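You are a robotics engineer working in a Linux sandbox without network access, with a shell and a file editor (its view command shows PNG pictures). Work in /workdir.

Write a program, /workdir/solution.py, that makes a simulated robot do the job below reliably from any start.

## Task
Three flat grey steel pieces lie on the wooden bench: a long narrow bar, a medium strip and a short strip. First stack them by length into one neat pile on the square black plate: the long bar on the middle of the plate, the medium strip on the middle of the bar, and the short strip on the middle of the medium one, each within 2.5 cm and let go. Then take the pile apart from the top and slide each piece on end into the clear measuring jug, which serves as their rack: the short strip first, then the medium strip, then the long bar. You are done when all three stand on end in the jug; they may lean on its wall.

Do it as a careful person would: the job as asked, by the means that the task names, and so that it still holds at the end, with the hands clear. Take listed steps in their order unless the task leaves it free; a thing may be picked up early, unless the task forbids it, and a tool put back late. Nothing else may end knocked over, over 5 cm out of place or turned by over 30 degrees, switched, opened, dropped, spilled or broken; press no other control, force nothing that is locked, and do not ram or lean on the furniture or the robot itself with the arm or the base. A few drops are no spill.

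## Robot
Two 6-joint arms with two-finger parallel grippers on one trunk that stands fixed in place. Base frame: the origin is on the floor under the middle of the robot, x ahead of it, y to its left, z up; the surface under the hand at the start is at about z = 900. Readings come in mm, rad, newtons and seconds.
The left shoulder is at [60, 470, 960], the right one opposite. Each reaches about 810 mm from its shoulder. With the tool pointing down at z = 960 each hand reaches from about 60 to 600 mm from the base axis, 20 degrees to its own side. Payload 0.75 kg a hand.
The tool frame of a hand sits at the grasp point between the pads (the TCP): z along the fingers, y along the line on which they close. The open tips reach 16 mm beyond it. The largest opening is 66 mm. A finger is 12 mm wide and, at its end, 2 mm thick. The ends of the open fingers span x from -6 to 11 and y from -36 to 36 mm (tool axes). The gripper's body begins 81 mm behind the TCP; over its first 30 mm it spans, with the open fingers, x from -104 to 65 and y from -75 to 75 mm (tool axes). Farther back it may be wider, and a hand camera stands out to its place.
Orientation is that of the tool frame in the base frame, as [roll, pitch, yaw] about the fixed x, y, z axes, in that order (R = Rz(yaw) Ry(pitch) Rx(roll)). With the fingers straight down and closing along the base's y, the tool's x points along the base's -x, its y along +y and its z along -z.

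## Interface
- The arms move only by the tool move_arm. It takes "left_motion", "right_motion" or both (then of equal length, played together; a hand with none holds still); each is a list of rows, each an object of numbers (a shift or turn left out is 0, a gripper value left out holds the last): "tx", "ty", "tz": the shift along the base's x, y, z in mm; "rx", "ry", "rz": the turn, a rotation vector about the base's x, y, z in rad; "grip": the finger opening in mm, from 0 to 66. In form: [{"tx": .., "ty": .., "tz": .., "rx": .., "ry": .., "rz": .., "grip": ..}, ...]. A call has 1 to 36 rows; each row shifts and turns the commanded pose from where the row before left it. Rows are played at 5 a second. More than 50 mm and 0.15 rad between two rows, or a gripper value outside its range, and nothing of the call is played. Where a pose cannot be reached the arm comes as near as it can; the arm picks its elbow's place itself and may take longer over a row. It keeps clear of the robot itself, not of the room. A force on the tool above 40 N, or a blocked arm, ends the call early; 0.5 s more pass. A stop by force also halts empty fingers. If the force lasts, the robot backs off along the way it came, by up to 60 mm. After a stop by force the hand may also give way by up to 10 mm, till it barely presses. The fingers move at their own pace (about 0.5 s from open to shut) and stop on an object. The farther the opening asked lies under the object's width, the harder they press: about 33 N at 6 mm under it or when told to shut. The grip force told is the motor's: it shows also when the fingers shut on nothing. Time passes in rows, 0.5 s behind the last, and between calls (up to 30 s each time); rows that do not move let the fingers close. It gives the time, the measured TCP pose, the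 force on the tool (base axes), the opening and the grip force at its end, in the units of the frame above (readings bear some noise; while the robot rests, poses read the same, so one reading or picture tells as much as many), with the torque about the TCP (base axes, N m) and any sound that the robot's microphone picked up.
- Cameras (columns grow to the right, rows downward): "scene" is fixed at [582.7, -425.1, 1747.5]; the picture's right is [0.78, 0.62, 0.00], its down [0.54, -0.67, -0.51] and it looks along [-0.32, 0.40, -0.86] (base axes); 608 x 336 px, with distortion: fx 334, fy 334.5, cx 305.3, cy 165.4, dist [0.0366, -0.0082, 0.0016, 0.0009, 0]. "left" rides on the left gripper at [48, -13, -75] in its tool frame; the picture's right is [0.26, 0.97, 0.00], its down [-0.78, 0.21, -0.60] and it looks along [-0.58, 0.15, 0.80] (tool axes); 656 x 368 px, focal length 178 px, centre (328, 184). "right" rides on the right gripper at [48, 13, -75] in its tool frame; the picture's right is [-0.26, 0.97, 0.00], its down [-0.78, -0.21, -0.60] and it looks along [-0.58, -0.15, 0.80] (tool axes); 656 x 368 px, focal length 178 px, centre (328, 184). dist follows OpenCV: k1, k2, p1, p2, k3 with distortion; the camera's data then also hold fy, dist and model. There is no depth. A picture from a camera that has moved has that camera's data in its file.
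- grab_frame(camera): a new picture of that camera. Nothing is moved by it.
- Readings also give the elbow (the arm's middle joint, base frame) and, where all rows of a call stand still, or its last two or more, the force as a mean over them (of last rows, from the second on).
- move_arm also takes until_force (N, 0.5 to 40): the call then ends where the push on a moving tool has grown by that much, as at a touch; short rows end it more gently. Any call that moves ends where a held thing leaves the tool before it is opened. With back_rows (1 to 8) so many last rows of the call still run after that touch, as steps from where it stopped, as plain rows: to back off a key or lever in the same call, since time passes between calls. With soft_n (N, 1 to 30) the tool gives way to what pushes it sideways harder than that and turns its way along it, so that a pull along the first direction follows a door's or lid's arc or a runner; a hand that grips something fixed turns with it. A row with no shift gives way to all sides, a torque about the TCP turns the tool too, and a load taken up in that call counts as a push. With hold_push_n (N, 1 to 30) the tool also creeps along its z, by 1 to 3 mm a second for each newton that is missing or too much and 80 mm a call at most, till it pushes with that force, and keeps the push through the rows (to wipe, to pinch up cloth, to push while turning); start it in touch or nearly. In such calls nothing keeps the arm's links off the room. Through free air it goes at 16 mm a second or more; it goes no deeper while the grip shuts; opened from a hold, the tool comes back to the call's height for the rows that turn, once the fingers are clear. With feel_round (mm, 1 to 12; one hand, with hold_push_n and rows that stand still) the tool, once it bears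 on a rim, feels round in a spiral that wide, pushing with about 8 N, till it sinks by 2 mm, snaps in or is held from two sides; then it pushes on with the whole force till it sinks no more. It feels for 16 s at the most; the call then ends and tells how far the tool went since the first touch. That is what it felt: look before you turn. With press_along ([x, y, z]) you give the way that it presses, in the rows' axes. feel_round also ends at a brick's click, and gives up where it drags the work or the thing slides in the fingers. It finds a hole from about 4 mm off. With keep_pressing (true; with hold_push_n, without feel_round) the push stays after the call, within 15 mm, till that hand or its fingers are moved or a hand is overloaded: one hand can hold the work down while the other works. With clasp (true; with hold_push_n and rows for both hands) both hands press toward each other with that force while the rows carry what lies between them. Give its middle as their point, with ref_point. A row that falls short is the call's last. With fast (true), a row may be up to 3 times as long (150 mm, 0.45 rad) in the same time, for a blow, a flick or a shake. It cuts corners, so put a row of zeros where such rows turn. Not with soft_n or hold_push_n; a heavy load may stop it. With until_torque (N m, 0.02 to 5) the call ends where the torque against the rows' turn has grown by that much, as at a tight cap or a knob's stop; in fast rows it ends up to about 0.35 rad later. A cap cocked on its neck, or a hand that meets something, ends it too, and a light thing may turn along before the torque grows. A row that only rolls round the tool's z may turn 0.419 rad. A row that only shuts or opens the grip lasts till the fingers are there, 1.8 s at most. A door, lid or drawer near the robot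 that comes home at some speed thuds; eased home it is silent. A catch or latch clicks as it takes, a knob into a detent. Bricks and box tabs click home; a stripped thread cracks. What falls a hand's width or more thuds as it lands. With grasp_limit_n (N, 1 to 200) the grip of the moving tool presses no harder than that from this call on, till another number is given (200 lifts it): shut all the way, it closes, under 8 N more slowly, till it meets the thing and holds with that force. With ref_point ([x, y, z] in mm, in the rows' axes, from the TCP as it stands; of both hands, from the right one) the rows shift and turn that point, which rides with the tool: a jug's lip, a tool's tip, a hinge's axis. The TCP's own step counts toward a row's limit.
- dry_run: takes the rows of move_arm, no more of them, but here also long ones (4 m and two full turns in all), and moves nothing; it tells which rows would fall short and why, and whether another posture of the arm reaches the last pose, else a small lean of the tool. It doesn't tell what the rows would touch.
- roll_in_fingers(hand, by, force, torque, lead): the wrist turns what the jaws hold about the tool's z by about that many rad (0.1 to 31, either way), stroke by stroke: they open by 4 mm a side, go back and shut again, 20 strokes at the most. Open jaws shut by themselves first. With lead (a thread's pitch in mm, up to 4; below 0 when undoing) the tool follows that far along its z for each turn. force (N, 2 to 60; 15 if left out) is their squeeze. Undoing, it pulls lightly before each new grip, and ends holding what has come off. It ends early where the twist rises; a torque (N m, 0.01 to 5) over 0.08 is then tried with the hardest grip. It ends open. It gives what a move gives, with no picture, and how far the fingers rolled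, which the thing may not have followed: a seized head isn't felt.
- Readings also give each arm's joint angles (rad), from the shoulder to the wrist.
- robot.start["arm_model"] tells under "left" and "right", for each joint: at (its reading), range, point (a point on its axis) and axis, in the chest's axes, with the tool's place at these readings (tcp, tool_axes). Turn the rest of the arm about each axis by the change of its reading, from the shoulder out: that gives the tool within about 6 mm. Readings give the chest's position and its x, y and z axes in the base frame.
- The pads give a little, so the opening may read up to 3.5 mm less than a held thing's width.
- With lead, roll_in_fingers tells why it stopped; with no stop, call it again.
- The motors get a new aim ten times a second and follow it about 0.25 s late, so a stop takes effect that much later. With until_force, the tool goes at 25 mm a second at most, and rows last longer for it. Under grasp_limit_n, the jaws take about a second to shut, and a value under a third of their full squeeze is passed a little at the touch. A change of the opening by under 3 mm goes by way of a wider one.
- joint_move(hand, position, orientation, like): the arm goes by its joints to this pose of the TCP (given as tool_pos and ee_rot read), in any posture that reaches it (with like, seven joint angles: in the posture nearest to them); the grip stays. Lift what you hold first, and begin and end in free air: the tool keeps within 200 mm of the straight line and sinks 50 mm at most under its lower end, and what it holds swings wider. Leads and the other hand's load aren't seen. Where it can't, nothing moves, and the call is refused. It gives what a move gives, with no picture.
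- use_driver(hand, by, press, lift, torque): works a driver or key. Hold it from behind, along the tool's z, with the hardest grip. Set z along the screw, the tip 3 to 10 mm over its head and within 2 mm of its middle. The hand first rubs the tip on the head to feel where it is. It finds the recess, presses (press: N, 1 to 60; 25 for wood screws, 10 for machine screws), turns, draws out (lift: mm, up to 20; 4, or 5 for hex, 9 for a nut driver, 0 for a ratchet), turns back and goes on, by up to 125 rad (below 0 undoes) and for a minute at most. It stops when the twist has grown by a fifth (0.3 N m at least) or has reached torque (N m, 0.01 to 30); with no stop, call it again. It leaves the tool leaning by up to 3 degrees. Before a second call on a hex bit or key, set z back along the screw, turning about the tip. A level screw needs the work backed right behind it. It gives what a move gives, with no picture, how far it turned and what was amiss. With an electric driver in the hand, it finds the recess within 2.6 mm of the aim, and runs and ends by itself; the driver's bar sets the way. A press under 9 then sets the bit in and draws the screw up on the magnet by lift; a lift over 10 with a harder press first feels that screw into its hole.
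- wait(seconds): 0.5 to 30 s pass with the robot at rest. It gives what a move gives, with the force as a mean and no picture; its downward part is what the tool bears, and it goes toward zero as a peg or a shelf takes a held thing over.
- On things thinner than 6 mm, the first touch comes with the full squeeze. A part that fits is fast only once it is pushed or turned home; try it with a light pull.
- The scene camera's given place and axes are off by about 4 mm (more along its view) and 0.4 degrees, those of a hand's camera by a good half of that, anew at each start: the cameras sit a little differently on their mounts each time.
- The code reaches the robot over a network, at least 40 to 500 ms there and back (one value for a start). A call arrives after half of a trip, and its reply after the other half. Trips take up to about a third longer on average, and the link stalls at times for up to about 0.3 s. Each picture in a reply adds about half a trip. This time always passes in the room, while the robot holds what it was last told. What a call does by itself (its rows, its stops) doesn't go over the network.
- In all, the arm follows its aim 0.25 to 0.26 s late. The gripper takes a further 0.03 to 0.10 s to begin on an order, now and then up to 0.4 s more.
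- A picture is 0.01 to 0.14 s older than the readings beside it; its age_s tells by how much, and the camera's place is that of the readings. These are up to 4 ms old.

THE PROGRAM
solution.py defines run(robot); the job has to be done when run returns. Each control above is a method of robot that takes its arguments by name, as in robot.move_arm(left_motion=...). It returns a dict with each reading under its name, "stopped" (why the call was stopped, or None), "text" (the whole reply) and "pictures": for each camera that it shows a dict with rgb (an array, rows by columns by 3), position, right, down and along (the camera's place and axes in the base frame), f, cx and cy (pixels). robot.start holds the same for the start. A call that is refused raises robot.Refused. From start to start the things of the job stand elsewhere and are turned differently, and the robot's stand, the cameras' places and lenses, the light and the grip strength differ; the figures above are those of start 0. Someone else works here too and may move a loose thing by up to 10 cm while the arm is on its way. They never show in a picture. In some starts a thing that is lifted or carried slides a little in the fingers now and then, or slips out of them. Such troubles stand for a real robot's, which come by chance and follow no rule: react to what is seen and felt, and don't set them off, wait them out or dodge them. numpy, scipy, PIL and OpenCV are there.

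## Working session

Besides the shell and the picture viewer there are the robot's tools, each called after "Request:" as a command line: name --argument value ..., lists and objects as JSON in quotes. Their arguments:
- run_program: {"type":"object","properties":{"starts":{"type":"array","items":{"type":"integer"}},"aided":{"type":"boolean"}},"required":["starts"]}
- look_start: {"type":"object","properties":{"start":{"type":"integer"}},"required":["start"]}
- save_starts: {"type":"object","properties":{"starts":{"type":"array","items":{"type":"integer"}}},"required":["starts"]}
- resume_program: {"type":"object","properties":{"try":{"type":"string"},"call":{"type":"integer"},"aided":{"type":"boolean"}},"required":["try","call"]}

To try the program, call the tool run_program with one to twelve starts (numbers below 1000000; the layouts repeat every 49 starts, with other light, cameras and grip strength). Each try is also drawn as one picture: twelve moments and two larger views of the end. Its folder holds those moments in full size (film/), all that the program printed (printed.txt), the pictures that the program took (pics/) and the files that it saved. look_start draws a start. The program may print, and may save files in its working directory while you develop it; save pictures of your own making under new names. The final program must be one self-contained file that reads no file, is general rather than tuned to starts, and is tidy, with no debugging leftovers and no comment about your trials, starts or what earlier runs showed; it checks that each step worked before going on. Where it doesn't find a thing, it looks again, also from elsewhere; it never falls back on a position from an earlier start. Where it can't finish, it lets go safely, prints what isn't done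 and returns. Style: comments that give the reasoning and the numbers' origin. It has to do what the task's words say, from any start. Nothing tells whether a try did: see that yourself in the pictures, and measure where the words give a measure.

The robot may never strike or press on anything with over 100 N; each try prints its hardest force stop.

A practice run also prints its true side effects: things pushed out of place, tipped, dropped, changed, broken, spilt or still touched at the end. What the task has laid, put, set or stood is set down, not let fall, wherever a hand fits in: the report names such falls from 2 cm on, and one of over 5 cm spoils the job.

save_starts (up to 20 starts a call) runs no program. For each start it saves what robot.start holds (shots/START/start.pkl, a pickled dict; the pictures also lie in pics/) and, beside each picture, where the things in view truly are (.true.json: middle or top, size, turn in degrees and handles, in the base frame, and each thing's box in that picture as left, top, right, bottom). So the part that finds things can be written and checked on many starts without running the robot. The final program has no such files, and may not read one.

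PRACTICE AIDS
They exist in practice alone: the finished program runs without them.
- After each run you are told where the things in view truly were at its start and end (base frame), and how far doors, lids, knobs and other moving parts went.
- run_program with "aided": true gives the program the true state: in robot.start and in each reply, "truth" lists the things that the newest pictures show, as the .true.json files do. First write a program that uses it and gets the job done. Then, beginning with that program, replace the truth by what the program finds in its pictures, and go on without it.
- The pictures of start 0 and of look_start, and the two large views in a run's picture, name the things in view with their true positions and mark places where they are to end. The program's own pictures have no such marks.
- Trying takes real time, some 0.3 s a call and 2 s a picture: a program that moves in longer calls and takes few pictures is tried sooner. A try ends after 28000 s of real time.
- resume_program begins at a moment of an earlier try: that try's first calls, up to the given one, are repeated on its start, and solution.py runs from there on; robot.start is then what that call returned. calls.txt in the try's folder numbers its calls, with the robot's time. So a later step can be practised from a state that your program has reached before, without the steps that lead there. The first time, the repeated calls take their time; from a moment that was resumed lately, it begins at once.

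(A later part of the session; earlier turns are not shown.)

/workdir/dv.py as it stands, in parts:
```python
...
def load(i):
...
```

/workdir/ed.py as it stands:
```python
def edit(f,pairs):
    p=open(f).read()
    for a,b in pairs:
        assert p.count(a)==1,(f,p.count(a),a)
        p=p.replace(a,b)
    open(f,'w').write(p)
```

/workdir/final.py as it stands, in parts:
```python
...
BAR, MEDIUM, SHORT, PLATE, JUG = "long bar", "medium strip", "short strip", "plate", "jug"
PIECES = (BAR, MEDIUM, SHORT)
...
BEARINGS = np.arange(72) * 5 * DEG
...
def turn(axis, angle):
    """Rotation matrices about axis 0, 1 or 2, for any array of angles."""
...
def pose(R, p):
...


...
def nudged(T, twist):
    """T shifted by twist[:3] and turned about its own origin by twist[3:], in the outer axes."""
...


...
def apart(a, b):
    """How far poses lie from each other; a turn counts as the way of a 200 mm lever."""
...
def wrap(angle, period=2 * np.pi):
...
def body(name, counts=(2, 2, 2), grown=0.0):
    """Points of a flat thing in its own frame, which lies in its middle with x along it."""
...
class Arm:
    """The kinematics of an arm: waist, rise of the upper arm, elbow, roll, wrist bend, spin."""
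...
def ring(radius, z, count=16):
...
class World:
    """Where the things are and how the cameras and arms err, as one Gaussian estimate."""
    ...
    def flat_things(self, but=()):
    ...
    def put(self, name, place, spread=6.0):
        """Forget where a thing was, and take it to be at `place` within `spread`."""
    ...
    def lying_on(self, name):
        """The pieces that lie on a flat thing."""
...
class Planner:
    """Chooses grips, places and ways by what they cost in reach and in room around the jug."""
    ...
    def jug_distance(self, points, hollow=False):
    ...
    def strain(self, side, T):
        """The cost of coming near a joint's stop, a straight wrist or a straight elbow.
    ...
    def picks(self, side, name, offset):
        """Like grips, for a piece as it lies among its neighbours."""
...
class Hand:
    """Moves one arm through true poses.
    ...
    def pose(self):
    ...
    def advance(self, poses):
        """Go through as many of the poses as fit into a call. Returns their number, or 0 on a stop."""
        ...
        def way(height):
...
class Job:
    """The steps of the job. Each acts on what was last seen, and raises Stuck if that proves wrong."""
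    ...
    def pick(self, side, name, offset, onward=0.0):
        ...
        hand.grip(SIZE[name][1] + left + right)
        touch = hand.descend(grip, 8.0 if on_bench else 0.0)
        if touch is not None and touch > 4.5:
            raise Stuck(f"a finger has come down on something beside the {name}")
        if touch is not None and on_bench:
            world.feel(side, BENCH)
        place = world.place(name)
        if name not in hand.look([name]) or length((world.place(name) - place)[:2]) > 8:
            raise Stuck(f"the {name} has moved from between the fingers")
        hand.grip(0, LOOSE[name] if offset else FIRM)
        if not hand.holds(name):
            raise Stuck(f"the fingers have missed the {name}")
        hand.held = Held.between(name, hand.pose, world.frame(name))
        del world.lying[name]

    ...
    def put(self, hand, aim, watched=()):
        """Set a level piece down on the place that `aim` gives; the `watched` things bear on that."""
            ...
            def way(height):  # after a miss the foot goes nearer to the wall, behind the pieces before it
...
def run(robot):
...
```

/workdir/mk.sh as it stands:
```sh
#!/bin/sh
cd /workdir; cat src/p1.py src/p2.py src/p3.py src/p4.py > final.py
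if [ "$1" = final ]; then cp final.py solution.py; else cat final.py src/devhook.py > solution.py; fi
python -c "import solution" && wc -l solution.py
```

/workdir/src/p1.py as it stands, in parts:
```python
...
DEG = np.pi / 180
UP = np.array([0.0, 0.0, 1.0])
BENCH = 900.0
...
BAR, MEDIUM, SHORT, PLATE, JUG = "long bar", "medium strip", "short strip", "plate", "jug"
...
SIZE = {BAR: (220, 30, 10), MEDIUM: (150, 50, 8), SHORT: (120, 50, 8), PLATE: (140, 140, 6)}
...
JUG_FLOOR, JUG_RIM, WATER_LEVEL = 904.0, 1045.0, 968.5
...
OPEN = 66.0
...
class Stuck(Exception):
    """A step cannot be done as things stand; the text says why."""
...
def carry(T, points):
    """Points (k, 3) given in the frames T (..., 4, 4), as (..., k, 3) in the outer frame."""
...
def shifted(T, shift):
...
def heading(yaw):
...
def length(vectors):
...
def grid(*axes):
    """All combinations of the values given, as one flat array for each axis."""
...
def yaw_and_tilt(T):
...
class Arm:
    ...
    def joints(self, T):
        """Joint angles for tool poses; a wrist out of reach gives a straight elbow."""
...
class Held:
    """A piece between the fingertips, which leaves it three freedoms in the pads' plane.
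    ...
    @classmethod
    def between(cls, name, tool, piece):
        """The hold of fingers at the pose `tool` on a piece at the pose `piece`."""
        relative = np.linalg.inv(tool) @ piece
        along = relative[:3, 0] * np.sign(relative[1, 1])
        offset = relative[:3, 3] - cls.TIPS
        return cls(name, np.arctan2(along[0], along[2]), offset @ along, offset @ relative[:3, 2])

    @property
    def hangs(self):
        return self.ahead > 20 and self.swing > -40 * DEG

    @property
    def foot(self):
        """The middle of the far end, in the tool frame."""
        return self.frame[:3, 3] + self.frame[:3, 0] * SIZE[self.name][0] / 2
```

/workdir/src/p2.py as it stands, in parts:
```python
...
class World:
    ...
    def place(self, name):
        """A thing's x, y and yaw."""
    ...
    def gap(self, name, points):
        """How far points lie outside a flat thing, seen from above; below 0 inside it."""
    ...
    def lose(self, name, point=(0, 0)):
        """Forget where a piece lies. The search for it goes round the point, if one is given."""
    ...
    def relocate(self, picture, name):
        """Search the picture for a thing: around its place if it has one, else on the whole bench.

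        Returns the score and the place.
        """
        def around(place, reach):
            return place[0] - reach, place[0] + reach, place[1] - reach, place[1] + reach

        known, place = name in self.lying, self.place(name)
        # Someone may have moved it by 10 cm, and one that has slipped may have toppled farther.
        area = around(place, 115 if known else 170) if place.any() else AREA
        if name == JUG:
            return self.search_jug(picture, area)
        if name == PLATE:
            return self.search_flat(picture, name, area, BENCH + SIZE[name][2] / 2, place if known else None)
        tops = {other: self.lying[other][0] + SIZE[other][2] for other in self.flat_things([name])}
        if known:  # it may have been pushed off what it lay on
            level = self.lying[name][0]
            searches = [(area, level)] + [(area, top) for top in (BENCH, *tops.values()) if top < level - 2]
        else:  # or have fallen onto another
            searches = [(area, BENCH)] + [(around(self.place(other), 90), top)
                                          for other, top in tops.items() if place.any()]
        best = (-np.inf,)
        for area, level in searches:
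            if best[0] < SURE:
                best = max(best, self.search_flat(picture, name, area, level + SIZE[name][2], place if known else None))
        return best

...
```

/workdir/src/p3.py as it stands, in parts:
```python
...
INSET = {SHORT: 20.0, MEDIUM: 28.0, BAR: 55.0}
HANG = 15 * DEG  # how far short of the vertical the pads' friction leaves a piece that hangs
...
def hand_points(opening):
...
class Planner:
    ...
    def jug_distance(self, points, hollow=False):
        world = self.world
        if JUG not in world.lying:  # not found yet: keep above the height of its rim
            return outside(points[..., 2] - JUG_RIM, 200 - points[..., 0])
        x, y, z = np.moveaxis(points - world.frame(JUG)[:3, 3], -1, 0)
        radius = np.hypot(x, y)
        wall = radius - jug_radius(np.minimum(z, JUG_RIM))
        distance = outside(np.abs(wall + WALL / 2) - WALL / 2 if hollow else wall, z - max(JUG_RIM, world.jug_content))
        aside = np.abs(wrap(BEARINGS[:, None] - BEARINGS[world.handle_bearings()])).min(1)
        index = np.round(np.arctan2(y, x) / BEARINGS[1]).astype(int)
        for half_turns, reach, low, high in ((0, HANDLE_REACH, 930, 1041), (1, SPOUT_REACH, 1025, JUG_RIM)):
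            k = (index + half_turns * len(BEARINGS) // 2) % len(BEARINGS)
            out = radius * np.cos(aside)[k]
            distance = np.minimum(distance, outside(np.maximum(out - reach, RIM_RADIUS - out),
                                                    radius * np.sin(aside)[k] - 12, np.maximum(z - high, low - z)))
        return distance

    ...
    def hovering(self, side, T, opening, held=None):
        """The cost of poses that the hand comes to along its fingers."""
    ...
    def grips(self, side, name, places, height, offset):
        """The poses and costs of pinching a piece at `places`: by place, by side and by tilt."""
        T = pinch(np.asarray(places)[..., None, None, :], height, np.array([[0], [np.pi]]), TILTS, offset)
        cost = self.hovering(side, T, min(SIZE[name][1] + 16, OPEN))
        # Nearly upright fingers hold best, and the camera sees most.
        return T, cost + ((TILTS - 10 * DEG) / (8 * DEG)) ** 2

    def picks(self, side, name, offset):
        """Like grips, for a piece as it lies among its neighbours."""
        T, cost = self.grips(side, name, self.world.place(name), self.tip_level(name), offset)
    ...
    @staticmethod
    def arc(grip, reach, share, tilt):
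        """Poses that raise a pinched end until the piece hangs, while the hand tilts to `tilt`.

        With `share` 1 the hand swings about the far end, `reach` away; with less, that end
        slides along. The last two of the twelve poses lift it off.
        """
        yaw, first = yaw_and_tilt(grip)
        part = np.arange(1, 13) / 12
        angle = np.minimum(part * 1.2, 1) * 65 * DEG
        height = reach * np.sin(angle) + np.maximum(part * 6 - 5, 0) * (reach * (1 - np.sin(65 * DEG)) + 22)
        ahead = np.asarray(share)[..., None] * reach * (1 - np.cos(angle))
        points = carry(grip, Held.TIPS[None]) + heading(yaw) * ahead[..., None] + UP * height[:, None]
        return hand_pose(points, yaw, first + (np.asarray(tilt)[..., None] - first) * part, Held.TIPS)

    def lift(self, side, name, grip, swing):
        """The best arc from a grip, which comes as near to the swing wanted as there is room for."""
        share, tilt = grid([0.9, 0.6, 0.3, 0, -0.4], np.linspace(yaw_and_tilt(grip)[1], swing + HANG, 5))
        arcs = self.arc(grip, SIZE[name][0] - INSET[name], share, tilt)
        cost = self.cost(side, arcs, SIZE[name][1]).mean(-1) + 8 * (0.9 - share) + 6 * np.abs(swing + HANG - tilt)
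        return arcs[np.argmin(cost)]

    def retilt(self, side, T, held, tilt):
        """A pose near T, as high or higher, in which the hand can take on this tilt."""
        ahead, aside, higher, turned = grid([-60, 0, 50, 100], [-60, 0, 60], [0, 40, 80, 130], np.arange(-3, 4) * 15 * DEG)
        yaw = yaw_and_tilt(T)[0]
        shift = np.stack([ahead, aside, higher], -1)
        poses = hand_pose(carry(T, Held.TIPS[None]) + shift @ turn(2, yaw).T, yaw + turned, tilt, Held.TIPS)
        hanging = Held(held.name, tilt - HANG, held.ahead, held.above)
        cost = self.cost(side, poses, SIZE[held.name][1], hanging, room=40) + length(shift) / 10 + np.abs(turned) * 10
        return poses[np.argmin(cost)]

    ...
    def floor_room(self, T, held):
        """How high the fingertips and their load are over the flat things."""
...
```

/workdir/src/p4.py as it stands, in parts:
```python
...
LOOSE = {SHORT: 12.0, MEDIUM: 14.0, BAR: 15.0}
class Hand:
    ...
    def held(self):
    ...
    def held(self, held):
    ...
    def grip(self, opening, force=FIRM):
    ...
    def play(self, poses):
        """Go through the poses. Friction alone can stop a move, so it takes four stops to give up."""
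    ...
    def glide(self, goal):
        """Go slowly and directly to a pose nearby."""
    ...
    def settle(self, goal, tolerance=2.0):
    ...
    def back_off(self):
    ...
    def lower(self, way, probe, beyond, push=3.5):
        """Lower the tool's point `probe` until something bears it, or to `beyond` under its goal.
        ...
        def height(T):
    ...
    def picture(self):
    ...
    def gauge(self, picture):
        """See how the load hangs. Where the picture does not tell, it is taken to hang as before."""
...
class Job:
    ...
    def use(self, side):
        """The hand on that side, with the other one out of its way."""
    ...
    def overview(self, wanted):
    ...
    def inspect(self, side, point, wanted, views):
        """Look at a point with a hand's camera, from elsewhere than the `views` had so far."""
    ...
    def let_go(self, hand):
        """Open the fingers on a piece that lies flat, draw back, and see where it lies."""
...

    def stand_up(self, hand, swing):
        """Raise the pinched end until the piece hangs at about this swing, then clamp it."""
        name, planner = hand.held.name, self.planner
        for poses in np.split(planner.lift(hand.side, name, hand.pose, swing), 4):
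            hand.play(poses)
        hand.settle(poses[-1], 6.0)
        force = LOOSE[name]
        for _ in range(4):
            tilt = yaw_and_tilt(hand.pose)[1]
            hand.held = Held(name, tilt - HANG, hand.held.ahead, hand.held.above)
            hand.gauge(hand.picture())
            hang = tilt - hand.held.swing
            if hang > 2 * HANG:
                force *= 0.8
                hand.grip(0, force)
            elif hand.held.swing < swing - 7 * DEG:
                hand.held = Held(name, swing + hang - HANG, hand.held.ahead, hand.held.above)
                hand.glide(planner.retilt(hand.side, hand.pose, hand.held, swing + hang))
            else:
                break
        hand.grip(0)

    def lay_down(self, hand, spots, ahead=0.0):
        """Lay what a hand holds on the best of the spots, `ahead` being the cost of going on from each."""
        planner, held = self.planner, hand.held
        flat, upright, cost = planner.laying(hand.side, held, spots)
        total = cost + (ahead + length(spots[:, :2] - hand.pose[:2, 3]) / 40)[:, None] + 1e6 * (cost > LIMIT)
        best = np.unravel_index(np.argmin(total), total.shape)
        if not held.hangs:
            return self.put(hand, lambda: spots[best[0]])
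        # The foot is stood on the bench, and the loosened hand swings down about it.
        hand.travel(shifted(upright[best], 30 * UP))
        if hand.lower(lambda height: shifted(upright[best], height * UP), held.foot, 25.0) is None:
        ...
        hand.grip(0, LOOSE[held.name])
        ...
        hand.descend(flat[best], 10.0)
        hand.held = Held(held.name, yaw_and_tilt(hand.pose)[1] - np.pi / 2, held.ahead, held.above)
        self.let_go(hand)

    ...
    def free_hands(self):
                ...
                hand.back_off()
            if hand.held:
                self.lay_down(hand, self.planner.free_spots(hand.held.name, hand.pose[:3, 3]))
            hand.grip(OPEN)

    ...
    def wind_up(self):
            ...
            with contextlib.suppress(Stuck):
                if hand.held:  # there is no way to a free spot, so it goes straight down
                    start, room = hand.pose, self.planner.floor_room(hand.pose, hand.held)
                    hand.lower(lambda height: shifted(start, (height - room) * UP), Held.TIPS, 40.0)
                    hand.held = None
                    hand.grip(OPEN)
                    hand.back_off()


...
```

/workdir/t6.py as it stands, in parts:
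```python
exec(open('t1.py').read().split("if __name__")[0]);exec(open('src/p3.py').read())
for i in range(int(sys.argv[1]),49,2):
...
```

```bash
cd /workdir; mkdir -p bak/c6; cp src/*.py bak/c6/; cat > e8.py <<'EOF'
from ed import edit
edit('src/p3.py',[
('''        cost = self.hovering(side, T, min(SIZE[name][1] + 16, OPEN))
''','''        cost = self.hovering(side, T, min(SIZE[name][1] + 16, OPEN))
        if offset:  # it is to be stood up from there
            share, tilt = grid([0.9, 0.3, -0.4], np.array([10, 35, 60]) * DEG)
            tops = self.arc(T[..., :1, :, :], SIZE[name][0] - INSET[name], share, tilt, np.ones(1))[..., 0, :, :]
            cost = np.maximum(cost, (self.cost(side, tops, SIZE[name][1]) + 8 * (0.9 - share)).min(-1, keepdims=True))
'''),
('''    def arc(grip, reach, share, tilt):
''','''    def arc(grip, reach, share, tilt, part=np.arange(1, 13) / 12):
'''),
('''        slides along. The last two of the twelve poses lift it off.
        """
        yaw, first = yaw_and_tilt(grip)
        part = np.arange(1, 13) / 12
''','''        slides along. The last sixth of the way lifts it off.
        """
        yaw, first = yaw_and_tilt(grip[..., None, :, :])
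'''),
('''        points = carry(grip, Held.TIPS[None]) + heading(yaw) * ahead[..., None] + UP * height[:, None]
''','''        points = carry(grip, Held.TIPS[None]) + heading(yaw) * ahead[..., None] + UP * height[:, None]
'''),
('''        share, tilt = grid([0.9, 0.6, 0.3, 0, -0.4], np.linspace(yaw_and_tilt(grip)[1], swing + HANG, 5))
''','''        tilts = np.r_[np.linspace(yaw_and_tilt(grip)[1], swing + HANG, 4), np.array([10, 35, 60]) * DEG]
        share, tilt = grid([0.9, 0.6, 0.3, 0, -0.4], tilts)
'''),
])
edit('src/p2.py',[
('''            searches = [(area, BENCH)] + [(around(self.place(other), 90), top)
                                          for other, top in tops.items() if place.any()]
''','''            searches = [(area, BENCH)] + [(around(place, 100), top) for other, top in tops.items()
                                          if self.gap(other, place) < 70]
'''),
])
edit('src/p4.py',[
('''    def stand_up(self, hand, swing):
        """Raise the pinched end until the piece hangs at about this swing, then clamp it."""
        name, planner = hand.held.name, self.planner
        for poses in np.split(planner.lift(hand.side, name, hand.pose, swing), 4):
            hand.play(poses)
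        hand.settle(poses[-1], 6.0)
''','''    def sink(self, hand):
        """Set a piece down right where it is, for want of a way to anywhere else."""
        name, start, room = hand.held.name, hand.pose, self.planner.floor_room(hand.pose, None)
        hand.grip(0, LOOSE[name])
        hand.lower(lambda height: shifted(start, (height - room) * UP), Held.TIPS, 35.0)
        hand.held = Held(name, yaw_and_tilt(hand.pose)[1] - np.pi / 2, hand.held.ahead, hand.held.above)
        self.let_go(hand)

    def stand_up(self, hand, swing):
        """Raise the pinched end until the piece hangs at about this swing, then clamp it."""
        name, planner = hand.held.name, self.planner
        try:
            for poses in np.split(planner.lift(hand.side, name, hand.pose, swing), 4):
                hand.play(poses)
            hand.settle(poses[-1], 6.0)
        except Stuck:
            if hand.held:
                self.sink(hand)
            raise
'''),
('''        world = self.world
        world.jug_content = max(world.jug_content, JUG_FLOOR + SIZE[name][0])
        self.hands[side].grip(OPEN)
        self.use(None)
        world.lose(name, world.place(JUG))
        seen = self.overview([JUG, name])
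        if name in seen:  # the scene camera is too far off to be believed alone
            world.lose(name, world.place(name))
            if self.inspect(side, world.place(name), [name], []):
                self.racked.remove(name)
                raise Stuck(f"the {name} lies beside the jug")
        if JUG not in seen and not self.inspect(side, world.place(JUG), [JUG], []):
            raise Stuck("the jug does not stand as it did")
''','''        world, place = self.world, self.world.place(JUG)
        world.jug_content = max(world.jug_content, JUG_FLOOR + SIZE[name][0])
        world.lose(name, place)
        self.hands[side].grip(OPEN)
        self.use(None)
        stands = self.overview([JUG]) or self.inspect(side, place, [JUG], [])
        # The piece was let go on the floor of the jug, unless that had been moved away just before.
        if not stands or length((world.place(JUG) - place)[:2]) > 25:
            self.use(None)
            if self.overview([name]):  # the scene camera is too far off to be believed alone
                world.lose(name, world.place(name))
                if self.inspect(side, world.place(name), [name], []):
                    self.racked.remove(name)
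                    raise Stuck(f"the {name} lies beside the jug")
        if not stands:
            raise Stuck("the jug does not stand as it did")
'''),
('''                if hand.held:  # there is no way to a free spot, so it goes straight down
                    start, room = hand.pose, self.planner.floor_room(hand.pose, hand.held)
                    hand.lower(lambda height: shifted(start, (height - room) * UP), Held.TIPS, 40.0)
                    hand.held = None
                    hand.grip(OPEN)
                    hand.back_off()
''','''                if hand.held:
                    self.sink(hand)
'''),
])
EOF
python e8.py; ./mk.sh; cat t6.py; cat t1.py | head -40
```

```text
2107 solution.py
exec(open('t1.py').read().split("if __name__")[0]);exec(open('src/p3.py').read())
for i in range(int(sys.argv[1]),49,2):
    s,T=load(i);w=World({h:Arm(h,s) for h in('left','right')});w.readings={h:a.reading(s) for h,a in w.arms.items()};t0=time.time()
    for n in (PLATE,JUG)+PIECES: w.put(n,tplace(T,n))
    w.handle_votes=-20*(np.abs(wrap(BEARINGS-w.place(JUG)[2]))>6*DEG);p=Planner(w)
    line=f'{i:2d} pick'
    for n in PIECES:
        c={h:p.picks(h,n,0.)[1] for h in w.arms};h=min(c,key=lambda h:c[h].min());k=np.unravel_index(c[h].argmin(),c[h].shape);line+=f' {h[0]}{c[h].min():.0f}/{TILTS[k[1]]/DEG:.0f}'
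    line+=' short off '+' '.join(f'{min(p.picks("left",SHORT,o)[1].min(),999):.0f}' for o in(-45,-30,-15,15,30,45)) if c[h].min()>30 else ''
    y=p.pile_yaw();pl=np.r_[w.place(PLATE)[:2],y];line+=f' | pile {y/DEG:.0f} crowd {p.crowding(BAR,pl,[PLATE]):.0f}'
    for h in w.arms:
        r,ry=p.rack_yaw(h);line+=f' | {h[0]} put {min(999,p.grips(h,SHORT,pl,924,0.)[1].min()):.0f} end '+','.join(f'{min(999,p.grips(h,n,pl,p.pile_height(n),p.end_offset(n))[1].min()):.0f}' for n in PIECES[::-1])+f' rack {min(r,999):.0f}'
        if r<400: line+=' sw '+','.join(f'{p.best_swing(h,n,ry)[1]/DEG:.0f}' for n in PIECES[::-1])
    print(line,'%.0fs'%(time.time()-t0),flush=True)
exec(open('src/p1.py').read());exec(open('src/p2.py').read())
import pickle,time,sys
from dv import load,mont
np.set_printoptions(precision=1,suppress=True,linewidth=200)
TN={BAR:'sawn flat bar',MEDIUM:'long butt strip',SHORT:'short butt strip',PLATE:'scaly cover plate',JUG:'water jug'}
def tplace(T,n):
    t=T[TN[n]];c=np.array(t['centre'],float);a=np.radians(t['yaw'])
    if n==JUG:c=c-14.5*heading(a)
    return np.array([c[0],c[1],a])
def show(w,pic,s=1):
    im=cv2.resize(pic.rgb[:,:,::-1].clip(0,255).astype(np.uint8),None,fx=s,fy=s,interpolation=cv2.INTER_CUBIC)
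    for n in list(w.lying)+([None] if pic.source!='scene' else []):
        o=w.outline(pic,n) if n else w.fingertips(pic);px,nr=w.view(pic,o,w.state);off,st,sh=pic.snap(px,nr,2,o.contrast,w.blind(pic,n) if n else pic.blind(None,[],0))
        for p,a,b in zip(px,st,sh):
            if b: cv2.polylines(im,[np.round(((p+.5)*s-.5)*16).astype(np.int32)],False,(0,255,0) if a>.45 else (0,0,255),1,cv2.LINE_AA,4)
    return im
def errs(w,T): return ' '.join(f"{n[:3]}{(lambda d:np.r_[d[:2],wrap(d[2],np.pi/(2 if n==PLATE else 1))/DEG*(n!=JUG)])(w.place(n)-tplace(T,n))}" for n in w.lying)
if __name__=='__main__':
  ims=[]
  for i in (0,4,13,27):
    s,_=load(i);L=pickle.load(open(f'runs/008_start{i}/log.pkl','rb'));w=World({h:Arm(h,s) for h in('left','right')})
    for n in (PLATE,JUG)+PIECES: w.put(n,tplace(L[0]['T'],n)+[3,-3,.02])
    for k,l in enumerate(L):
        t0=time.time();w.readings={h:a.reading(l['state']) for h,a in w.arms.items()}
        pic=Picture(l['cam'],l['pic'],l['state'].get(l['cam']+'_gripper_width',66));w.prepare(pic);c0=w.camera(pic);f=w.refine(pic,w.align(pic));c1=w.camera(pic)
        if k%4==0 or k<2: print(i,l['cam'][0],'d',(c1-c0)[:3,3],'%.1f'%(length((c1-c0)[:3,:3].ravel())/1.41/DEG),{(n or 'f')[:3]:round(float(v),1) for n,v in f.items()},errs(w,l['T']),'%.1fs'%(time.time()-t0))
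        if k in(0,1,14) and i!=4: ims.append(show(w,pic))
  cv2.imwrite('dev/a.png',mont([cv2.resize(m,(656,368)) for m in ims],3))
```

```bash
cd /workdir; cat > mock.py <<'EOF'
"""Logic test with a kinematic stand-in: python mock.py first last seed [-q] [-n: no troubles] [-v]"""
import sys,time,traceback,copy
exec(open('final.py').read())
from dv import load
np.set_printoptions(precision=1,suppress=True,linewidth=200)
TN={BAR:'sawn flat bar',MEDIUM:'long butt strip',SHORT:'short butt strip',PLATE:'scaly cover plate',JUG:'water jug'}
def tplace(T,n):
    t=T[TN[n]];c=np.array(t['centre'],float);a=np.radians(t['yaw'])
    if n==JUG:c=c-14.5*heading(a)
    return np.array([c[0],c[1],a])
G={}
def ev(*a):
    G['ev'].append(' '.join(str(x) for x in a))
    if '-v' in sys.argv: print('   ',*a)
class R:
    Refused=RuntimeError
    def __init__(s,start): s.start=start
    def grab_frame(s,camera): return s.start
def sync(w):
    t=G['t'];w.lying={}
    for n in t.lying: w.put(n,t.place(n),1.)
    w.handle_votes=-20.*(np.abs(wrap(BEARINGS-t.place(JUG)[2]))>6*DEG)
def study(w,pic,wanted):
    sync(w);return {n for n in wanted if n in G['t'].lying}
World.study=study
World.gauge=lambda w,pic,held,sw:held
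Hand.picture=lambda s:type('P',(),{})()
Hand.slack=lambda s,a:(np.full(6,1e-9),np.zeros(6))
def free(t,n,pl):
    p=Planner(t);pts=carry(pose(turn(2,pl[2]),pl*[1,1,0]+UP*935),body(n,(12,3,1))) if n!=JUG else pl*[1,1,0]+ring(62,935)
    if pts[:,0].min()<290 or pts[:,0].max()>(700 if n!=JUG else 680) or np.abs(pts[:,1]).max()>520: return False
    if n!=JUG and p.jug_distance(pts).min()<5: return False
    return all(t.gap(o,pts).min()>4 for o in t.flat_things([n]))
def disturb():
    t,rng=G['t'],G['rng']
    for _ in range(50):
        n=rng.choice([n for n in t.lying if n==JUG or (t.lying[n][0]==BENCH and not t.lying_on(n))])
        pl=t.place(n)+np.r_[heading(rng.uniform(0,7))[:2]*rng.uniform(40,100),rng.uniform(-.4,.4)]
        if free(t,n,pl): t.put(n,pl,1.);ev('MOVED',n,pl);return
def call(s,rows,driven=0.,**o):
    w,t,rng=s.world,G['t'],G['rng'];G['calls']+=1
    if 'grip' in rows[0]:
        g=rows[0]['grip'];s.width=g
        if g==0:
            if not s.held:
                tips=carry(s.pose,Held.TIPS[None])[0]
                n=[n for n in t.flat_things([PLATE]) if t.gap(n,tips)<0][-1];del t.lying[n];s.width=SIZE[n][1]
            else: s.width=SIZE[s.held.name][1]
        return None
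    T=w.readings[s.side];p=Planner(t)
    for r in rows:
        T=nudged(T,np.array([r.get(k,0) for k in('tx','ty','tz','rx','ry','rz')]))
        room=p.room(s.side,T,s.width,s.held,True)
        if room<G['room']: G['room']=float(room)
        G['strain']=max(G['strain'],float(p.strain(s.side,T)))
    w.readings[s.side]=T;s.aim=s.angles
    if s.held and len(rows)>2 and rng.random()<G['slip'] and p.floor_room(T,None)>10:
        n=s.held.name;c=(T@s.held.frame)[:3,3];s.held=None;w.lose(n,c);s.width=0
        if length((c-t.place(JUG))[:2])<45: ev('SLIP into jug',n)
        else:
            for k in range(200):
                pl=np.r_[c[:2]+rng.normal(size=2)*(20+k/3),rng.uniform(0,3.2)]
                if free(t,n,pl) or (k<3 and t.gap(PLATE,pl)<-20): break
            t.put(n,pl,1.);ev('SLIP',n,pl)
        raise Stuck(f"the {n} has slipped out of the fingers")
Hand.call=call
def lower(s,way,probe,beyond,push=3.5):
    s.advance([way(10.)]);s.advance([way(0.)]);return 0.
Hand.lower=lower
_tr=Hand.travel
def travel(s,goal):
    if G['moves'] and G['rng'].random()<.06 and apart(s.pose,goal)>100: G['moves']-=1;disturb()
    _tr(s,goal)
Hand.travel=travel
World.feel=lambda *a:None
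_lg=Job.let_go
def let_go(s,h):
    f=h.pose@h.held.frame;G['t'].put(h.held.name,[f[0,3],f[1,3],np.arctan2(f[1,0],f[0,0])],1.);_lg(s,h)
Job.let_go=let_go
_sh=Job.shove
def shove(s,side,n,which):
    ev('shove',side,n,which);put=s.world.put
    def p2(m,pl,sp=6.):
        if sp==8.: G['t'].put(m,pl,1.)
        put(m,pl,sp)
    s.world.put=p2
    try:_sh(s,side,n,which)
    finally: del s.world.put
Job.shove=shove
_pk=Job.pick
def pick(s,side,n,off,onward=0.):
    ev('pick',side[0],n[:3],'end' if off else 'mid',s.world.place(n)*[1,1,1/DEG],'%.0f'%s.planner.picks(side,n,off)[1].min());G['picks']+=1;_pk(s,side,n,off,onward)
Job.pick=pick
_pr=print
def print(*a):
    if G.get('on'): ev('PRINT',*a)
    else: _pr(*a,flush=True)
def ev(*a): G['ev'].append(' '.join(str(x) for x in a))
if __name__=='__main__':
  a,b,seed=map(int,sys.argv[1:4]);step=2 if '-2' in sys.argv else 1
  for i in range(a,b+1,step):
    s,T=load(i);t=World({h:Arm(h,s) for h in('left','right')})
    for n in (PLATE,JUG)+PIECES: t.put(n,tplace(T,n),1.)
    t.handle_votes=-20.*(np.abs(wrap(BEARINGS-t.place(JUG)[2]))>6*DEG)
    q='-n' not in sys.argv;G.update(t=t,rng=np.random.default_rng(seed*100+i),ev=[],calls=0,room=99.,strain=0.,picks=0,slip=.02*q,moves=2*q,on=True);t0=time.time()
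    try: run(R(s))
    except Exception: ev(traceback.format_exc())
    G['on']=False;ok=any('Done' in e for e in G['ev'])
    other=[e for e in G['ev'] if 'PRINT' in e and not any(k in e for k in('Done','slipped','has moved from'))]
    print(i,'ok' if ok else 'FAIL','picks',G['picks'],'calls',G['calls'],'room %.0f strain %.0f'%(G['room'],G['strain']),'%.0fs'%(time.time()-t0),'shove'*any('shove' in e for e in G['ev']),*[o[20:] for o in other[:2]])
    if not ok or '-v' in sys.argv:
        for e in G['ev'][-(60 if '-v' in sys.argv else 14):]: print('     ',e[-600:])
EOF
export OMP_NUM_THREADS=1; timeout 500 python mock.py 0 1 0 -n -v
```

```text
0 ok picks 7 calls 191 room -1 strain 49 34s 
      pick r lon mid [ 341. -247.  180.] 0
      pick r med mid [ 469. -309.  180.] 0
      pick l sho mid [384. 268. 180.] 0
      pick r sho mid [500.  50. -90.] 66
      pick r sho end [ 390. -137.   -0.] 0
      pick r med end [ 390. -137.   -0.] 0
      pick r lon end [ 390. -137.   -0.] 0
      PRINT Done: the pile was built, and all three pieces stand in the jug.
1 ok picks 6 calls 171 room 8 strain 906 16s 
      pick r lon mid [375. -52. 180.] 0
      pick r med mid [ 486. -132.  180.] 0
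      pick l sho mid [381. 456. 180.] 28
      pick l sho end [ 421.   67. -108.] 1
      pick l med end [421.  67.  72.] 1
      pick l lon end [421.  67.  72.] 1
      PRINT Done: the pile was built, and all three pieces stand in the jug.
```

```bash
cd /workdir; python - <<'EOF'
from ed import edit
edit('mock.py',[
("        if room<G['room']: G['room']=float(room)\n        G['strain']=max(G['strain'],float(p.strain(s.side,T)))\n",
"        wh=lambda:'/'.join([f.name for f in traceback.extract_stack() if f.filename=='<string>'][3:-2])\n        if room<G['room']: G['room']=float(room);G['rw']=wh()\n        if p.strain(s.side,T)>G['strain']: G['strain']=float(p.strain(s.side,T));G['sw']=wh()+str(w.joints(s.side,T)/DEG)\n"),
("'room %.0f strain %.0f'%(G['room'],G['strain'])","'room %.0f %s strain %.0f %s'%(G['room'],G['rw']*(G['room']<6),G['strain'],G['sw']*(G['strain']>100))"),
])
EOF
export OMP_NUM_THREADS=1; (python mock.py 0 48 0 -n -2 > o1.txt 2>&1 &) ; python mock.py 1 48 0 -n -2 > o2.txt 2>&1; sleep 20; cat o1.txt o2.txt | cut -c1-220
```

```text
0 ok picks 7 calls 191 room -1  strain 49  31s 
2 ok picks 6 calls 169 room -0 slide_in/follow strain 36  10s 
4 ok picks 7 calls 187 room 8  strain 2  20s 
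6 ok picks 8 calls 217 room -1  strain 4  47s 
8 ok picks 7 calls 199 room -1 slide_in/follow strain 17  21s 
10 ok picks 8 calls 211 room 8  strain 33  31s 
12 ok picks 7 calls 197 room -1 slide_in/follow strain 175 take_stock/use/park/travel/follow[-62.6  44.2  21.6   0.3 113.2 -62.2] 20s 
14 ok picks 7 calls 191 room -0 slide_in/follow strain 30  19s 
16 ok picks 6 calls 168 room 8  strain 10  9s 
18 ok picks 6 calls 172 room -0  strain 23  6s 
20 ok picks 6 calls 169 room 8  strain 49  7s 
22 ok picks 6 calls 170 room -4  strain 8  8s 
24 ok picks 6 calls 172 room -4  strain 5  9s 
26 ok picks 6 calls 169 room -0 slide_in/follow strain 27  8s 
28 ok picks 6 calls 169 room -2  strain 7  7s 
30 ok picks 8 calls 215 room -0 slide_in/follow strain 3  27s 
32 ok picks 7 calls 199 room -6 slide_in/follow strain 12  20s 
34 ok picks 6 calls 168 room -0 slide_in/follow strain 15  10s 
36 ok picks 7 calls 191 room -1  strain 28  23s 
38 ok picks 7 calls 204 room -0 slide_in/follow strain 183 take_stock/use/park/travel/follow[-62.6  44.1  21.3   0.2 113.3 -62.2] 31s shove
40 ok picks 6 calls 172 room -1  strain 187 take_stock/use/park/travel/follow[-62.6  44.   21.2   0.2 113.2 -62.2] 19s 
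42 ok picks 7 calls 207 room -1 slide_in/follow strain 10  24s 
44 ok picks 8 calls 211 room 8  strain 4  26s 
46 ok picks 6 calls 170 room 8  strain 37  7s 
48 ok picks 6 calls 168 room -3  strain 2  8s 
1 ok picks 6 calls 171 room 8  strain 906 take_stock/use/park/travel/follow[ 63.   37.6   9.4  -0.1 118.9  62.7] 19s 
3 ok picks 6 calls 169 room 8  strain 9  10s 
5 ok picks 6 calls 182 room -3  strain 7  21s shove
7 ok picks 7 calls 186 room -0 slide_in/follow strain 8  23s 
9 ok picks 7 calls 190 room -1 slide_in/follow strain 49  33s 
11 ok picks 6 calls 172 room -5  strain 187 take_stock/use/park/travel/follow[-62.6  44.   21.2   0.3 113.3 -62.1] 8s 
13 ok picks 6 calls 172 room -1 slide_in/follow strain 11  16s 
15 ok picks 6 calls 168 room -2  strain 6  8s 
17 ok picks 10 calls 262 room -1  strain 31  55s 
19 ok picks 6 calls 169 room 8  strain 8  9s 
21 ok picks 6 calls 168 room -0 slide_in/follow strain 38  7s 
23 ok picks 6 calls 171 room -0 slide_in/follow strain 14  15s 
25 ok picks 6 calls 169 room 8  strain 14  6s 
27 ok picks 7 calls 190 room -0 slide_in/follow strain 13  20s 
29 ok picks 8 calls 211 room -5  strain 26  30s 
31 ok picks 6 calls 170 room -0 slide_in/follow strain 2  8s 
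33 ok picks 6 calls 169 room 8  strain 18  8s 
35 ok picks 6 calls 169 room -1  strain 11  21s 
37 ok picks 6 calls 171 room -1 slide_in/follow strain 17  23s 
39 ok picks 10 calls 252 room 5  strain 11  55s 
41 ok picks 10 calls 254 room -1  strain 417 take_stock/use/park/travel/follow[-62.7  41.3  16.1   0.1 115.6 -62.5] 42s 
43 ok picks 7 calls 188 room -3  strain 47  24s 
45 ok picks 6 calls 171 room -0 slide_in/follow strain 2  8s 
47 ok picks 6 calls 169 room -0 slide_in/follow strain 6  7s 
```

```bash
cd /workdir; python - <<'EOF'
from ed import edit
edit('mock.py',[
("G['rw']=wh()\n","G['rw']=wh()+str(hand_points(s.width)[p.jug_distance(carry(T,hand_points(s.width)),True).argmin()])+' %.0f z%.0f w%.0f %s'%(p.jug_distance(carry(T,hand_points(s.width)),True).min(),T[2,3],s.width,np.array(yaw_and_tilt(T))/DEG)\n"),
])
EOF
export OMP_NUM_THREADS=1; (for i in 11 32 2; do python mock.py $i $i 0 -n; done > o1.txt &) ; for i in 22 24 15 43; do python mock.py $i $i 0 -n; done; cat o1.txt; python - <<'EOF'
from dv import load
import numpy as np
for i in range(49):
    s,T=load(i);e=[round(np.degrees(s[h+'_joint angles'][3])) for h in('left','right')]
    if min(e)<35: print(i,e,s['left_tool_pos'],s['right_tool_pos'])
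EOF
```

```text
22 ok picks 6 calls 170 room -4 [ 65.  30. -68.] -4 z1015 w50 [-49.3  33.5] strain 8  12s 
24 ok picks 6 calls 172 room -4 [ 65. -30. -68.] -4 z1015 w50 [-44.3  33.5] strain 5  14s 
15 ok picks 6 calls 168 room -2 [ 24.3  49.2 -47. ] -2 z1015 w50 [-40.2  33.5] strain 6  12s 
43 ok picks 7 calls 188 room -3 [ 24.3 -49.2 -47. ] -3 z1015 w50 [-22.4  33.5] strain 47  39s 
11 ok picks 6 calls 172 room -5 [ 65.  30. -68.] -5 z1015 w50 [-51.5  33.5] strain 187 take_stock/use/park/travel/follow[-62.6  44.   21.2   0.3 113.3 -62.1] 11s 
32 ok picks 7 calls 199 room -6 slide_in/follow[ 20.9  49.9 -38. ] -6 z1031 w56 [51.6 54.7] strain 12  25s 
2 ok picks 6 calls 169 room -0 slide_in/follow[ 20.9  49.9 -38. ] -0 z1021 w56 [-30.8  33.9] strain 36  14s 
1 [93, 17] [345.1, 334.8, 1090.7] [289.6, -20.2, 1089.0]
11 [31, 80] [288.5, 30.2, 1088.8] [270.0, -228.9, 1144.3]
12 [31, 81] [288.9, 30.6, 1088.2] [299.8, -188.8, 1090.6]
38 [31, 95] [288.3, 30.6, 1088.8] [355.7, -398.5, 1091.7]
40 [30, 73] [288.7, 29.7, 1088.4] [295.1, -195.7, 1130.9]
41 [26, 83] [289.2, 25.1, 1089.2] [262.5, -773.8, 1078.1]
```

```bash
cd /workdir; cat > e9.py <<'EOF'
from ed import edit
edit('src/p3.py',[
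('''        cost = self.cost(side, arcs, SIZE[name][1]).mean(-1) + 8 * (0.9 - share) + 6 * np.abs(swing + HANG - tilt)
''','''        cost = (self.cost(side, arcs, SIZE[name][1]).mean(-1) + 8 * (0.9 - share)
                + np.maximum(6 * (swing + HANG - tilt), 60 * (tilt - swing - HANG)))
'''),
('''    def retilt(self, side, T, held, tilt):
        """A pose near T, as high or higher, in which the hand can take on this tilt."""
''','''    def retilt(self, side, T, held, tilt):
        """A pose near T, as high or higher, in which the hand can take on this tilt with its load."""
'''),
('''        hanging = Held(held.name, tilt - HANG, held.ahead, held.above)
        cost = self.cost(side, poses, SIZE[held.name][1], hanging, room=40) + length(shift) / 10 + np.abs(turned) * 10
''','''        cost = self.cost(side, poses, SIZE[held.name][1], held, room=40) + length(shift) / 10 + np.abs(turned) * 10
'''),
])
edit('src/p1.py',[
('''    @property
    def hangs(self):
''','''    def swung(self, swing):
        return Held(self.name, swing, self.ahead, self.above)

    @property
    def hangs(self):
'''),
])
edit('src/p4.py',[
('''        hand.held = Held(name, yaw_and_tilt(hand.pose)[1] - np.pi / 2, hand.held.ahead, hand.held.above)
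''','''        hand.held = hand.held.swung(yaw_and_tilt(hand.pose)[1] - np.pi / 2)
'''),
('''        hand.held = Held(held.name, yaw_and_tilt(hand.pose)[1] - np.pi / 2, held.ahead, held.above)
''','''        hand.held = held.swung(yaw_and_tilt(hand.pose)[1] - np.pi / 2)
'''),
('''            hand.held = Held(name, tilt - HANG, hand.held.ahead, hand.held.above)
            hand.gauge(hand.picture())
            hang = tilt - hand.held.swing
            if hang > 2 * HANG:
                force *= 0.8
                hand.grip(0, force)
            elif hand.held.swing < swing - 7 * DEG:
                hand.held = Held(name, swing + hang - HANG, hand.held.ahead, hand.held.above)
                hand.glide(planner.retilt(hand.side, hand.pose, hand.held, swing + hang))
            else:
                break
''','''            hand.held = hand.held.swung(np.clip(hand.held.swing, tilt - HANG, tilt + HANG))
            hand.gauge(hand.picture())
            hang, short = abs(tilt - hand.held.swing), swing - hand.held.swing
            if hang > 2 * HANG:
                force *= 0.8
                hand.grip(0, force)
            elif -10 * DEG < short < 7 * DEG:
                break
            else:  # the hand has to tilt farther than the swing wanted, by what friction holds
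                hand.held = hand.held.swung(swing)
                hand.glide(planner.retilt(hand.side, hand.pose, hand.held, swing + np.sign(short) * hang))
'''),
])
EOF
python e9.py; ./mk.sh;  export OMP_NUM_THREADS=1; (for i in 11 32 2; do python mock.py $i $i 0 -n; done > o1.txt &) ; for i in 22 24 15 43; do python mock.py $i $i 0 -n; done; cat o1.txt; (python mock.py 0 48 1 -2 > o1.txt 2>&1 &) ; (python mock.py 1 48 1 -2 > o2.txt 2>&1 &)
```

```text
2110 solution.py
22 ok picks 6 calls 170 room 8  strain 14  11s 
24 ok picks 6 calls 172 room 8  strain 11  14s 
15 ok picks 6 calls 168 room 8  strain 17  12s 
43 ok picks 7 calls 188 room 8  strain 47  30s 
11 ok picks 6 calls 172 room 8  strain 187 take_stock/use/park/travel/follow[-62.6  44.   21.2   0.3 113.3 -62.1] 12s 
32 ok picks 7 calls 199 room -6 slide_in/follow[ 20.9  49.9 -38. ] -6 z1031 w56 [51.6 54.7] strain 12  23s 
2 ok picks 6 calls 169 room -0 slide_in/follow[ 20.9  49.9 -38. ] -0 z1021 w56 [-30.8  33.9] strain 36  12s 
```

Request:
run_program --starts '[1,6,17,41]' --aided true

```text
start 1: the program ran to its end; ended at 475 s after 404 calls; force stops 0; side effects: none; picture: runs/018_start1/film.png
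truly, at the start (base frame, mm): sawn flat bar middle [375.0, -52.0, 905.0], turned 180.0 degrees; scaly cover plate middle [421.0, 67.0, 903.0], turned -7.0 degrees; long butt strip middle [486.0, -132.0, 904.0], turned 180.0 degrees; short butt strip middle [381.0, 456.0, 904.0], turned 180.0 degrees; water jug middle [416.0, 296.0, 972.0], turned 121.0 degrees; vice jaw middle [255.0, 720.0, 970.0], slid to -0.0 (shut 0.0, open 80.0); safety goggles middle [760.0, 400.0, 937.0], turned -90.0 degrees; vice screw bar middle [180.0, 720.0, 946.0], turned to -0.0 degrees (shut 0.0, open 200.0); steel offcut middle [737.0, 183.0, 918.0], turned -110.0 degrees
truly, at the end (base frame, mm): sawn flat bar middle [439.0, 277.0, 1001.0], turned 154.0 degrees; scaly cover plate middle [421.0, 67.0, 903.0], turned -7.0 degrees; long butt strip middle [431.0, 277.0, 970.0], turned 154.0 degrees; short butt strip middle [433.0, 269.0, 955.0], turned -26.0 degrees; vice jaw middle [255.0, 720.0, 970.0], slid to -0.0 (shut 0.0, open 80.0); vice screw bar middle [180.0, 720.0, 946.0], turned to -0.0 degrees (shut 0.0, open 200.0); water jug middle [417.0, 296.0, 972.0], turned 120.0 degrees
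truly, parts that move: vice jaw slides from 0 (shut) to 80 (open) mm: -0 at the start, -0 to -0 on the way, -0 at the end; vice screw bar turns from 0 (shut) to 200 (open) degrees: -0 at the start, -0 to -0 on the way, -0 at the end
[121] Trying again: the medium strip has moved from between the fingers.
[473] Done: the pile was built, and all three pieces stand in the jug.
END ('lon', 121, 904.0, 16) ('med', 121, 904.0, 9) ('sho', 125, 904.0, 16)
calls 404 looks 44 cpu 49

start 6: the program ran to its end; ended at 720 s after 551 calls; force stops 0; side effects: none; picture: runs/018_start6/film.png
truly, at the start (base frame, mm): sawn flat bar middle [335.0, -123.0, 905.0], turned 180.0 degrees; scaly cover plate middle [483.0, 38.0, 903.0], turned -9.0 degrees; long butt strip middle [430.0, -230.0, 904.0], turned 180.0 degrees; short butt strip middle [407.0, 307.0, 904.0], turned 180.0 degrees; jug top [420.0, 198.0, 904.0], turned 0.0 degrees; water jug middle [435.0, 198.0, 972.0], turned 0.0 degrees
truly, at the end (base frame, mm): sawn flat bar middle [435.0, 179.0, 1007.0], turned 137.0 degrees; scaly cover plate middle [483.0, 38.0, 903.0], turned -9.0 degrees; long butt strip middle [427.0, 191.0, 969.0], turned 143.0 degrees; short butt strip middle [430.0, 189.0, 955.0], turned -37.0 degrees; water jug middle [438.0, 195.0, 972.0], turned 0.0 degrees
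truly, parts that move: vice jaw slides from 0 (shut) to 80 (open) mm: -0 at the start, -0 to -0 on the way, -0 at the end; left fitting bench drawer slides from 0 (shut) to 415 (open) mm: 0 at the start, 0 to 0 on the way, 0 at the end; right fitting bench drawer slides from 0 (shut) to 415 (open) mm: 0 at the start, 0 to 0 on the way, 0 at the end; vice screw bar turns from 0 (shut) to 200 (open) degrees: -0 at the start, -0 to -0 on the way, -0 at the end
[718] Done: the pile was built, and all three pieces stand in the jug.
END ('lon', 123, 911.0, 19) ('med', 123, 904.0, 5) ('sho', 126, 904.0, 8)
calls 551 looks 58 cpu 79

start 17: the program ran to its end; ended at 1307 s after 875 calls; force stops 36, the hardest at 40 N; side effects: none; picture: runs/018_start17/film.png
truly, at the start (base frame, mm): sawn flat bar middle [637.0, -246.0, 905.0], turned -180.0 degrees; scaly cover plate middle [612.0, -94.0, 903.0], turned -158.0 degrees; long butt strip middle [562.0, -341.0, 904.0], turned -180.0 degrees; short butt strip middle [607.0, 320.0, 904.0], turned -180.0 degrees; water jug middle [596.0, 189.0, 972.0], turned 170.0 degrees
truly, at the end (base frame, mm): sawn flat bar middle [620.0, 164.0, 1008.0], turned 123.0 degrees; scaly cover plate middle [612.0, -94.0, 903.0], turned -159.0 degrees; long butt strip middle [620.0, 183.0, 969.0], turned 139.0 degrees
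truly, parts that move: vice jaw slides from 0 (shut) to 80 (open) mm: -0 at the start, -0 to -0 on the way, -0 at the end; vice screw bar turns from 0 (shut) to 200 (open) degrees: -0 at the start, -0 to -0 on the way, -0 at the end; left fitting bench drawer slides from 0 (shut) to 415 (open) mm: 0 at the start, 0 to 0 on the way, 0 at the end; right fitting bench drawer slides from 0 (shut) to 415 (open) mm: 0 at the start, 0 to 0 on the way, 0 at the end
[369] Trying again: the right arm is blocked.
[434] Trying again: the short strip does not lie where it was put.
[534] Trying again: the fingers have missed the medium strip.
[601] Trying again: the right arm is blocked.
[610] Trying again: the medium strip has slipped out of the fingers.
[659] Trying again: the medium strip has moved from between the fingers.
[724] Trying again: the medium strip has slipped out of the fingers.
[873] Trying again: the fingers have missed the medium strip.
[914] Trying again: the medium strip does not lie at the height thought.
[1129] Trying again: the right arm is blocked.
[1304] Done: the pile was built, and all three pieces stand in the jug.
END ('lon', 124, 914.0, 21) ('med', 125, 904.0, 7) ('sho', 128, 904.0, 7)
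calls 875 looks 82 cpu 162

start 41: the program ran to its end; ended at 777 s after 663 calls; force stops 23, the hardest at 40 N; side effects: none; picture: runs/018_start41/film.png
truly, at the start (base frame, mm): sawn flat bar middle [567.0, -322.0, 905.0], turned -180.0 degrees; scaly cover plate middle [555.0, -199.0, 903.0], turned -153.0 degrees; long butt strip middle [388.0, -398.0, 904.0], turned -180.0 degrees; short butt strip middle [515.0, 238.0, 904.0], turned -180.0 degrees; water jug middle [579.0, 52.0, 972.0], turned -33.0 degrees; right fitting bench drawer middle [498.0, -179.0, 778.0], slid to 0.0 (shut 0.0, open 415.0)
truly, at the end (base frame, mm): sawn flat bar middle [591.0, 60.0, 1022.0], turned 155.0 degrees; scaly cover plate middle [555.0, -199.0, 903.0], turned -153.0 degrees; long butt strip middle [570.0, 58.0, 985.0], turned -41.0 degrees; short butt strip middle [569.0, 58.0, 952.0], turned 116.0 degrees; jug top [567.0, 61.0, 904.0], turned -31.0 degrees
truly, parts that move: right fitting bench drawer slides from 0 (shut) to 415 (open) mm: 0 at the start, 0 to 0 on the way, 0 at the end; left fitting bench drawer slides from 0 (shut) to 415 (open) mm: 0 at the start, 0 to 0 on the way, 0 at the end; vice jaw slides from 0 (shut) to 80 (open) mm: -0 at the start, -0 to -0 on the way, -0 at the end; vice screw bar turns from 0 (shut) to 200 (open) degrees: -0 at the start, -0 to -0 on the way, -0 at the end
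[289] Trying again: the right arm is blocked.
[312] Trying again: the right arm is blocked.
[337] Trying again: the right arm is blocked.
[357] Trying again: the right arm is blocked.
[775] Done: the pile was built, and all three pieces stand in the jug.
END ('lon', 125, 928.0, 24) ('med', 125, 921.0, 4) ('sho', 132, 904.0, 3)
calls 663 looks 71 cpu 90
```

```bash
cd /workdir; cat > lg.sh <<'EOF'
#!/bin/sh
# lg.sh RUN from to : log lines between call numbers
awk -v a=$2 -v b=$3 '{n=substr($0,2,4)+0} n>=a && n<=b' runs/$1/log.txt | sed 's/np.float64//; s/pla\[.*H/H/; s/STOPPED stopped in \(row [0-9]*\).*/STOP \1/; s/  */ /g; s/\[ /[/g' | cut -c1-${4:-170}
EOF
chmod +x lg.sh; grep -v -e look -e grip -e gauge -e lower -e travel runs/018_start17/log.txt | sed 's/STOPPED stopped in \(row [0-9]*\).*/S/; s/  */ /g' | awk '/ S$/{c++;next} {if(c)print "   stops",c; c=0; print}' | grep -v -e free_hands -e take_stock | cut -c1-110
```

```text
[ 26 54] pick right long bar 0.00 
[ 49 89] put right ['plate']
[ 62 104] let_go right
[ 67 109] pick right medium strip 0.00 
[ 85 131] put right ['plate', 'long bar']
[ 98 146] let_go right
[103 151] relay? short strip ['96.36', 'left', 'middle', '']
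[103 151] pick left short strip 0.00 
[123 191] lay_down left 
[123 191] put left 
[139 212] let_go left
[144 218] pick right short strip 0.00 
[166 251] put right ['plate', 'long bar', 'medium strip']
[178 268] let_go right
[183 273] racking left -52
[183 273] relay? short strip ['47.44', 'right', 'middle', '']
[183 273] pick right short strip 0.00 
   stops 11
[237 353] lay_down right 
[237 353] put right 
   stops 4
[246 369] PRINT Trying again: the right arm is blocked.
   stops 9
[275 412] lay_down right 
[275 412] put right 
   stops 1
[289 429] let_go right
[294 434] PRINT Trying again: the short strip does not lie where it was put.
[318 487] relay? medium strip ['12.43', 'right', 'middle', '']
[318 487] pick right medium strip 0.00 
[346 534] PRINT Trying again: the fingers have missed the medium strip.
[355 547] relay? medium strip ['12.00', 'right', 'middle', '']
[355 547] pick right medium strip 0.00 
   stops 4
[390 601] PRINT Trying again: the right arm is blocked.
   stops 2
[396 610] PRINT Trying again: the medium strip has slipped out of the fingers.
[402 619] relay? medium strip ['7.17', 'right', 'middle', '']
[402 619] pick right medium strip 0.00 
[429 659] PRINT Trying again: the medium strip has moved from between the fingers.
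[438 673] relay? medium strip ['7.19', 'right', 'middle', '']
[438 673] pick right medium strip 0.00 
   stops 1
[469 718] lay_down right 
[469 718] put right 
   stops 1
[472 724] PRINT Trying again: the medium strip has slipped out of the fingers.
[478 732] racking left -52
[478 732] pick left short strip -40.00
[498 759] stand_up left 0.79
   stops 1
[511 776] slide_in left -0.90
[543 816] check_rack left short strip
[548 824] relay? medium strip ['6.34', 'right', 'middle', '']
[548 824] pick right medium strip 0.00 
[572 873] PRINT Trying again: the fingers have missed the medium strip.
[581 885] relay? medium strip ['6.31', 'right', 'middle', '']
[581 885] pick right medium strip 0.00 
[594 914] PRINT Trying again: the medium strip does not lie at the height thought.
[603 927] relay? medium strip ['5.77', 'right', 'middle', '']
[603 927] pick right medium strip 0.00 
[621 958] lay_down right 
[621 958] put right 
[636 975] let_go right
[641 980] pick left medium strip -47.00
[659 1009] stand_up left 0.87
[666 1017] slide_in left -0.90
[703 1062] check_rack left medium strip
[708 1071] relay? long bar ['40.26', 'right', 'middle', '']
[708 1071] pick right long bar 0.00 
   stops 5
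[745 1129] PRINT Trying again: the right arm is blocked.
[748 1133] lay_down right 
[748 1133] put right 
[761 1148] let_go right
[771 1161] relay? long bar ['10.18', 'right', 'middle', '']
[771 1161] pick right long bar 0.00 
[788 1189] lay_down right 
[788 1189] put right 
[803 1210] let_go right
[808 1215] pick left long bar -55.00
[827 1246] stand_up left 1.13
[833 1253] slide_in left -0.90
[868 1297] check_rack left long bar
[873 1304] PRINT Done: the pile was built, and all three pieces stand in the jug.
```

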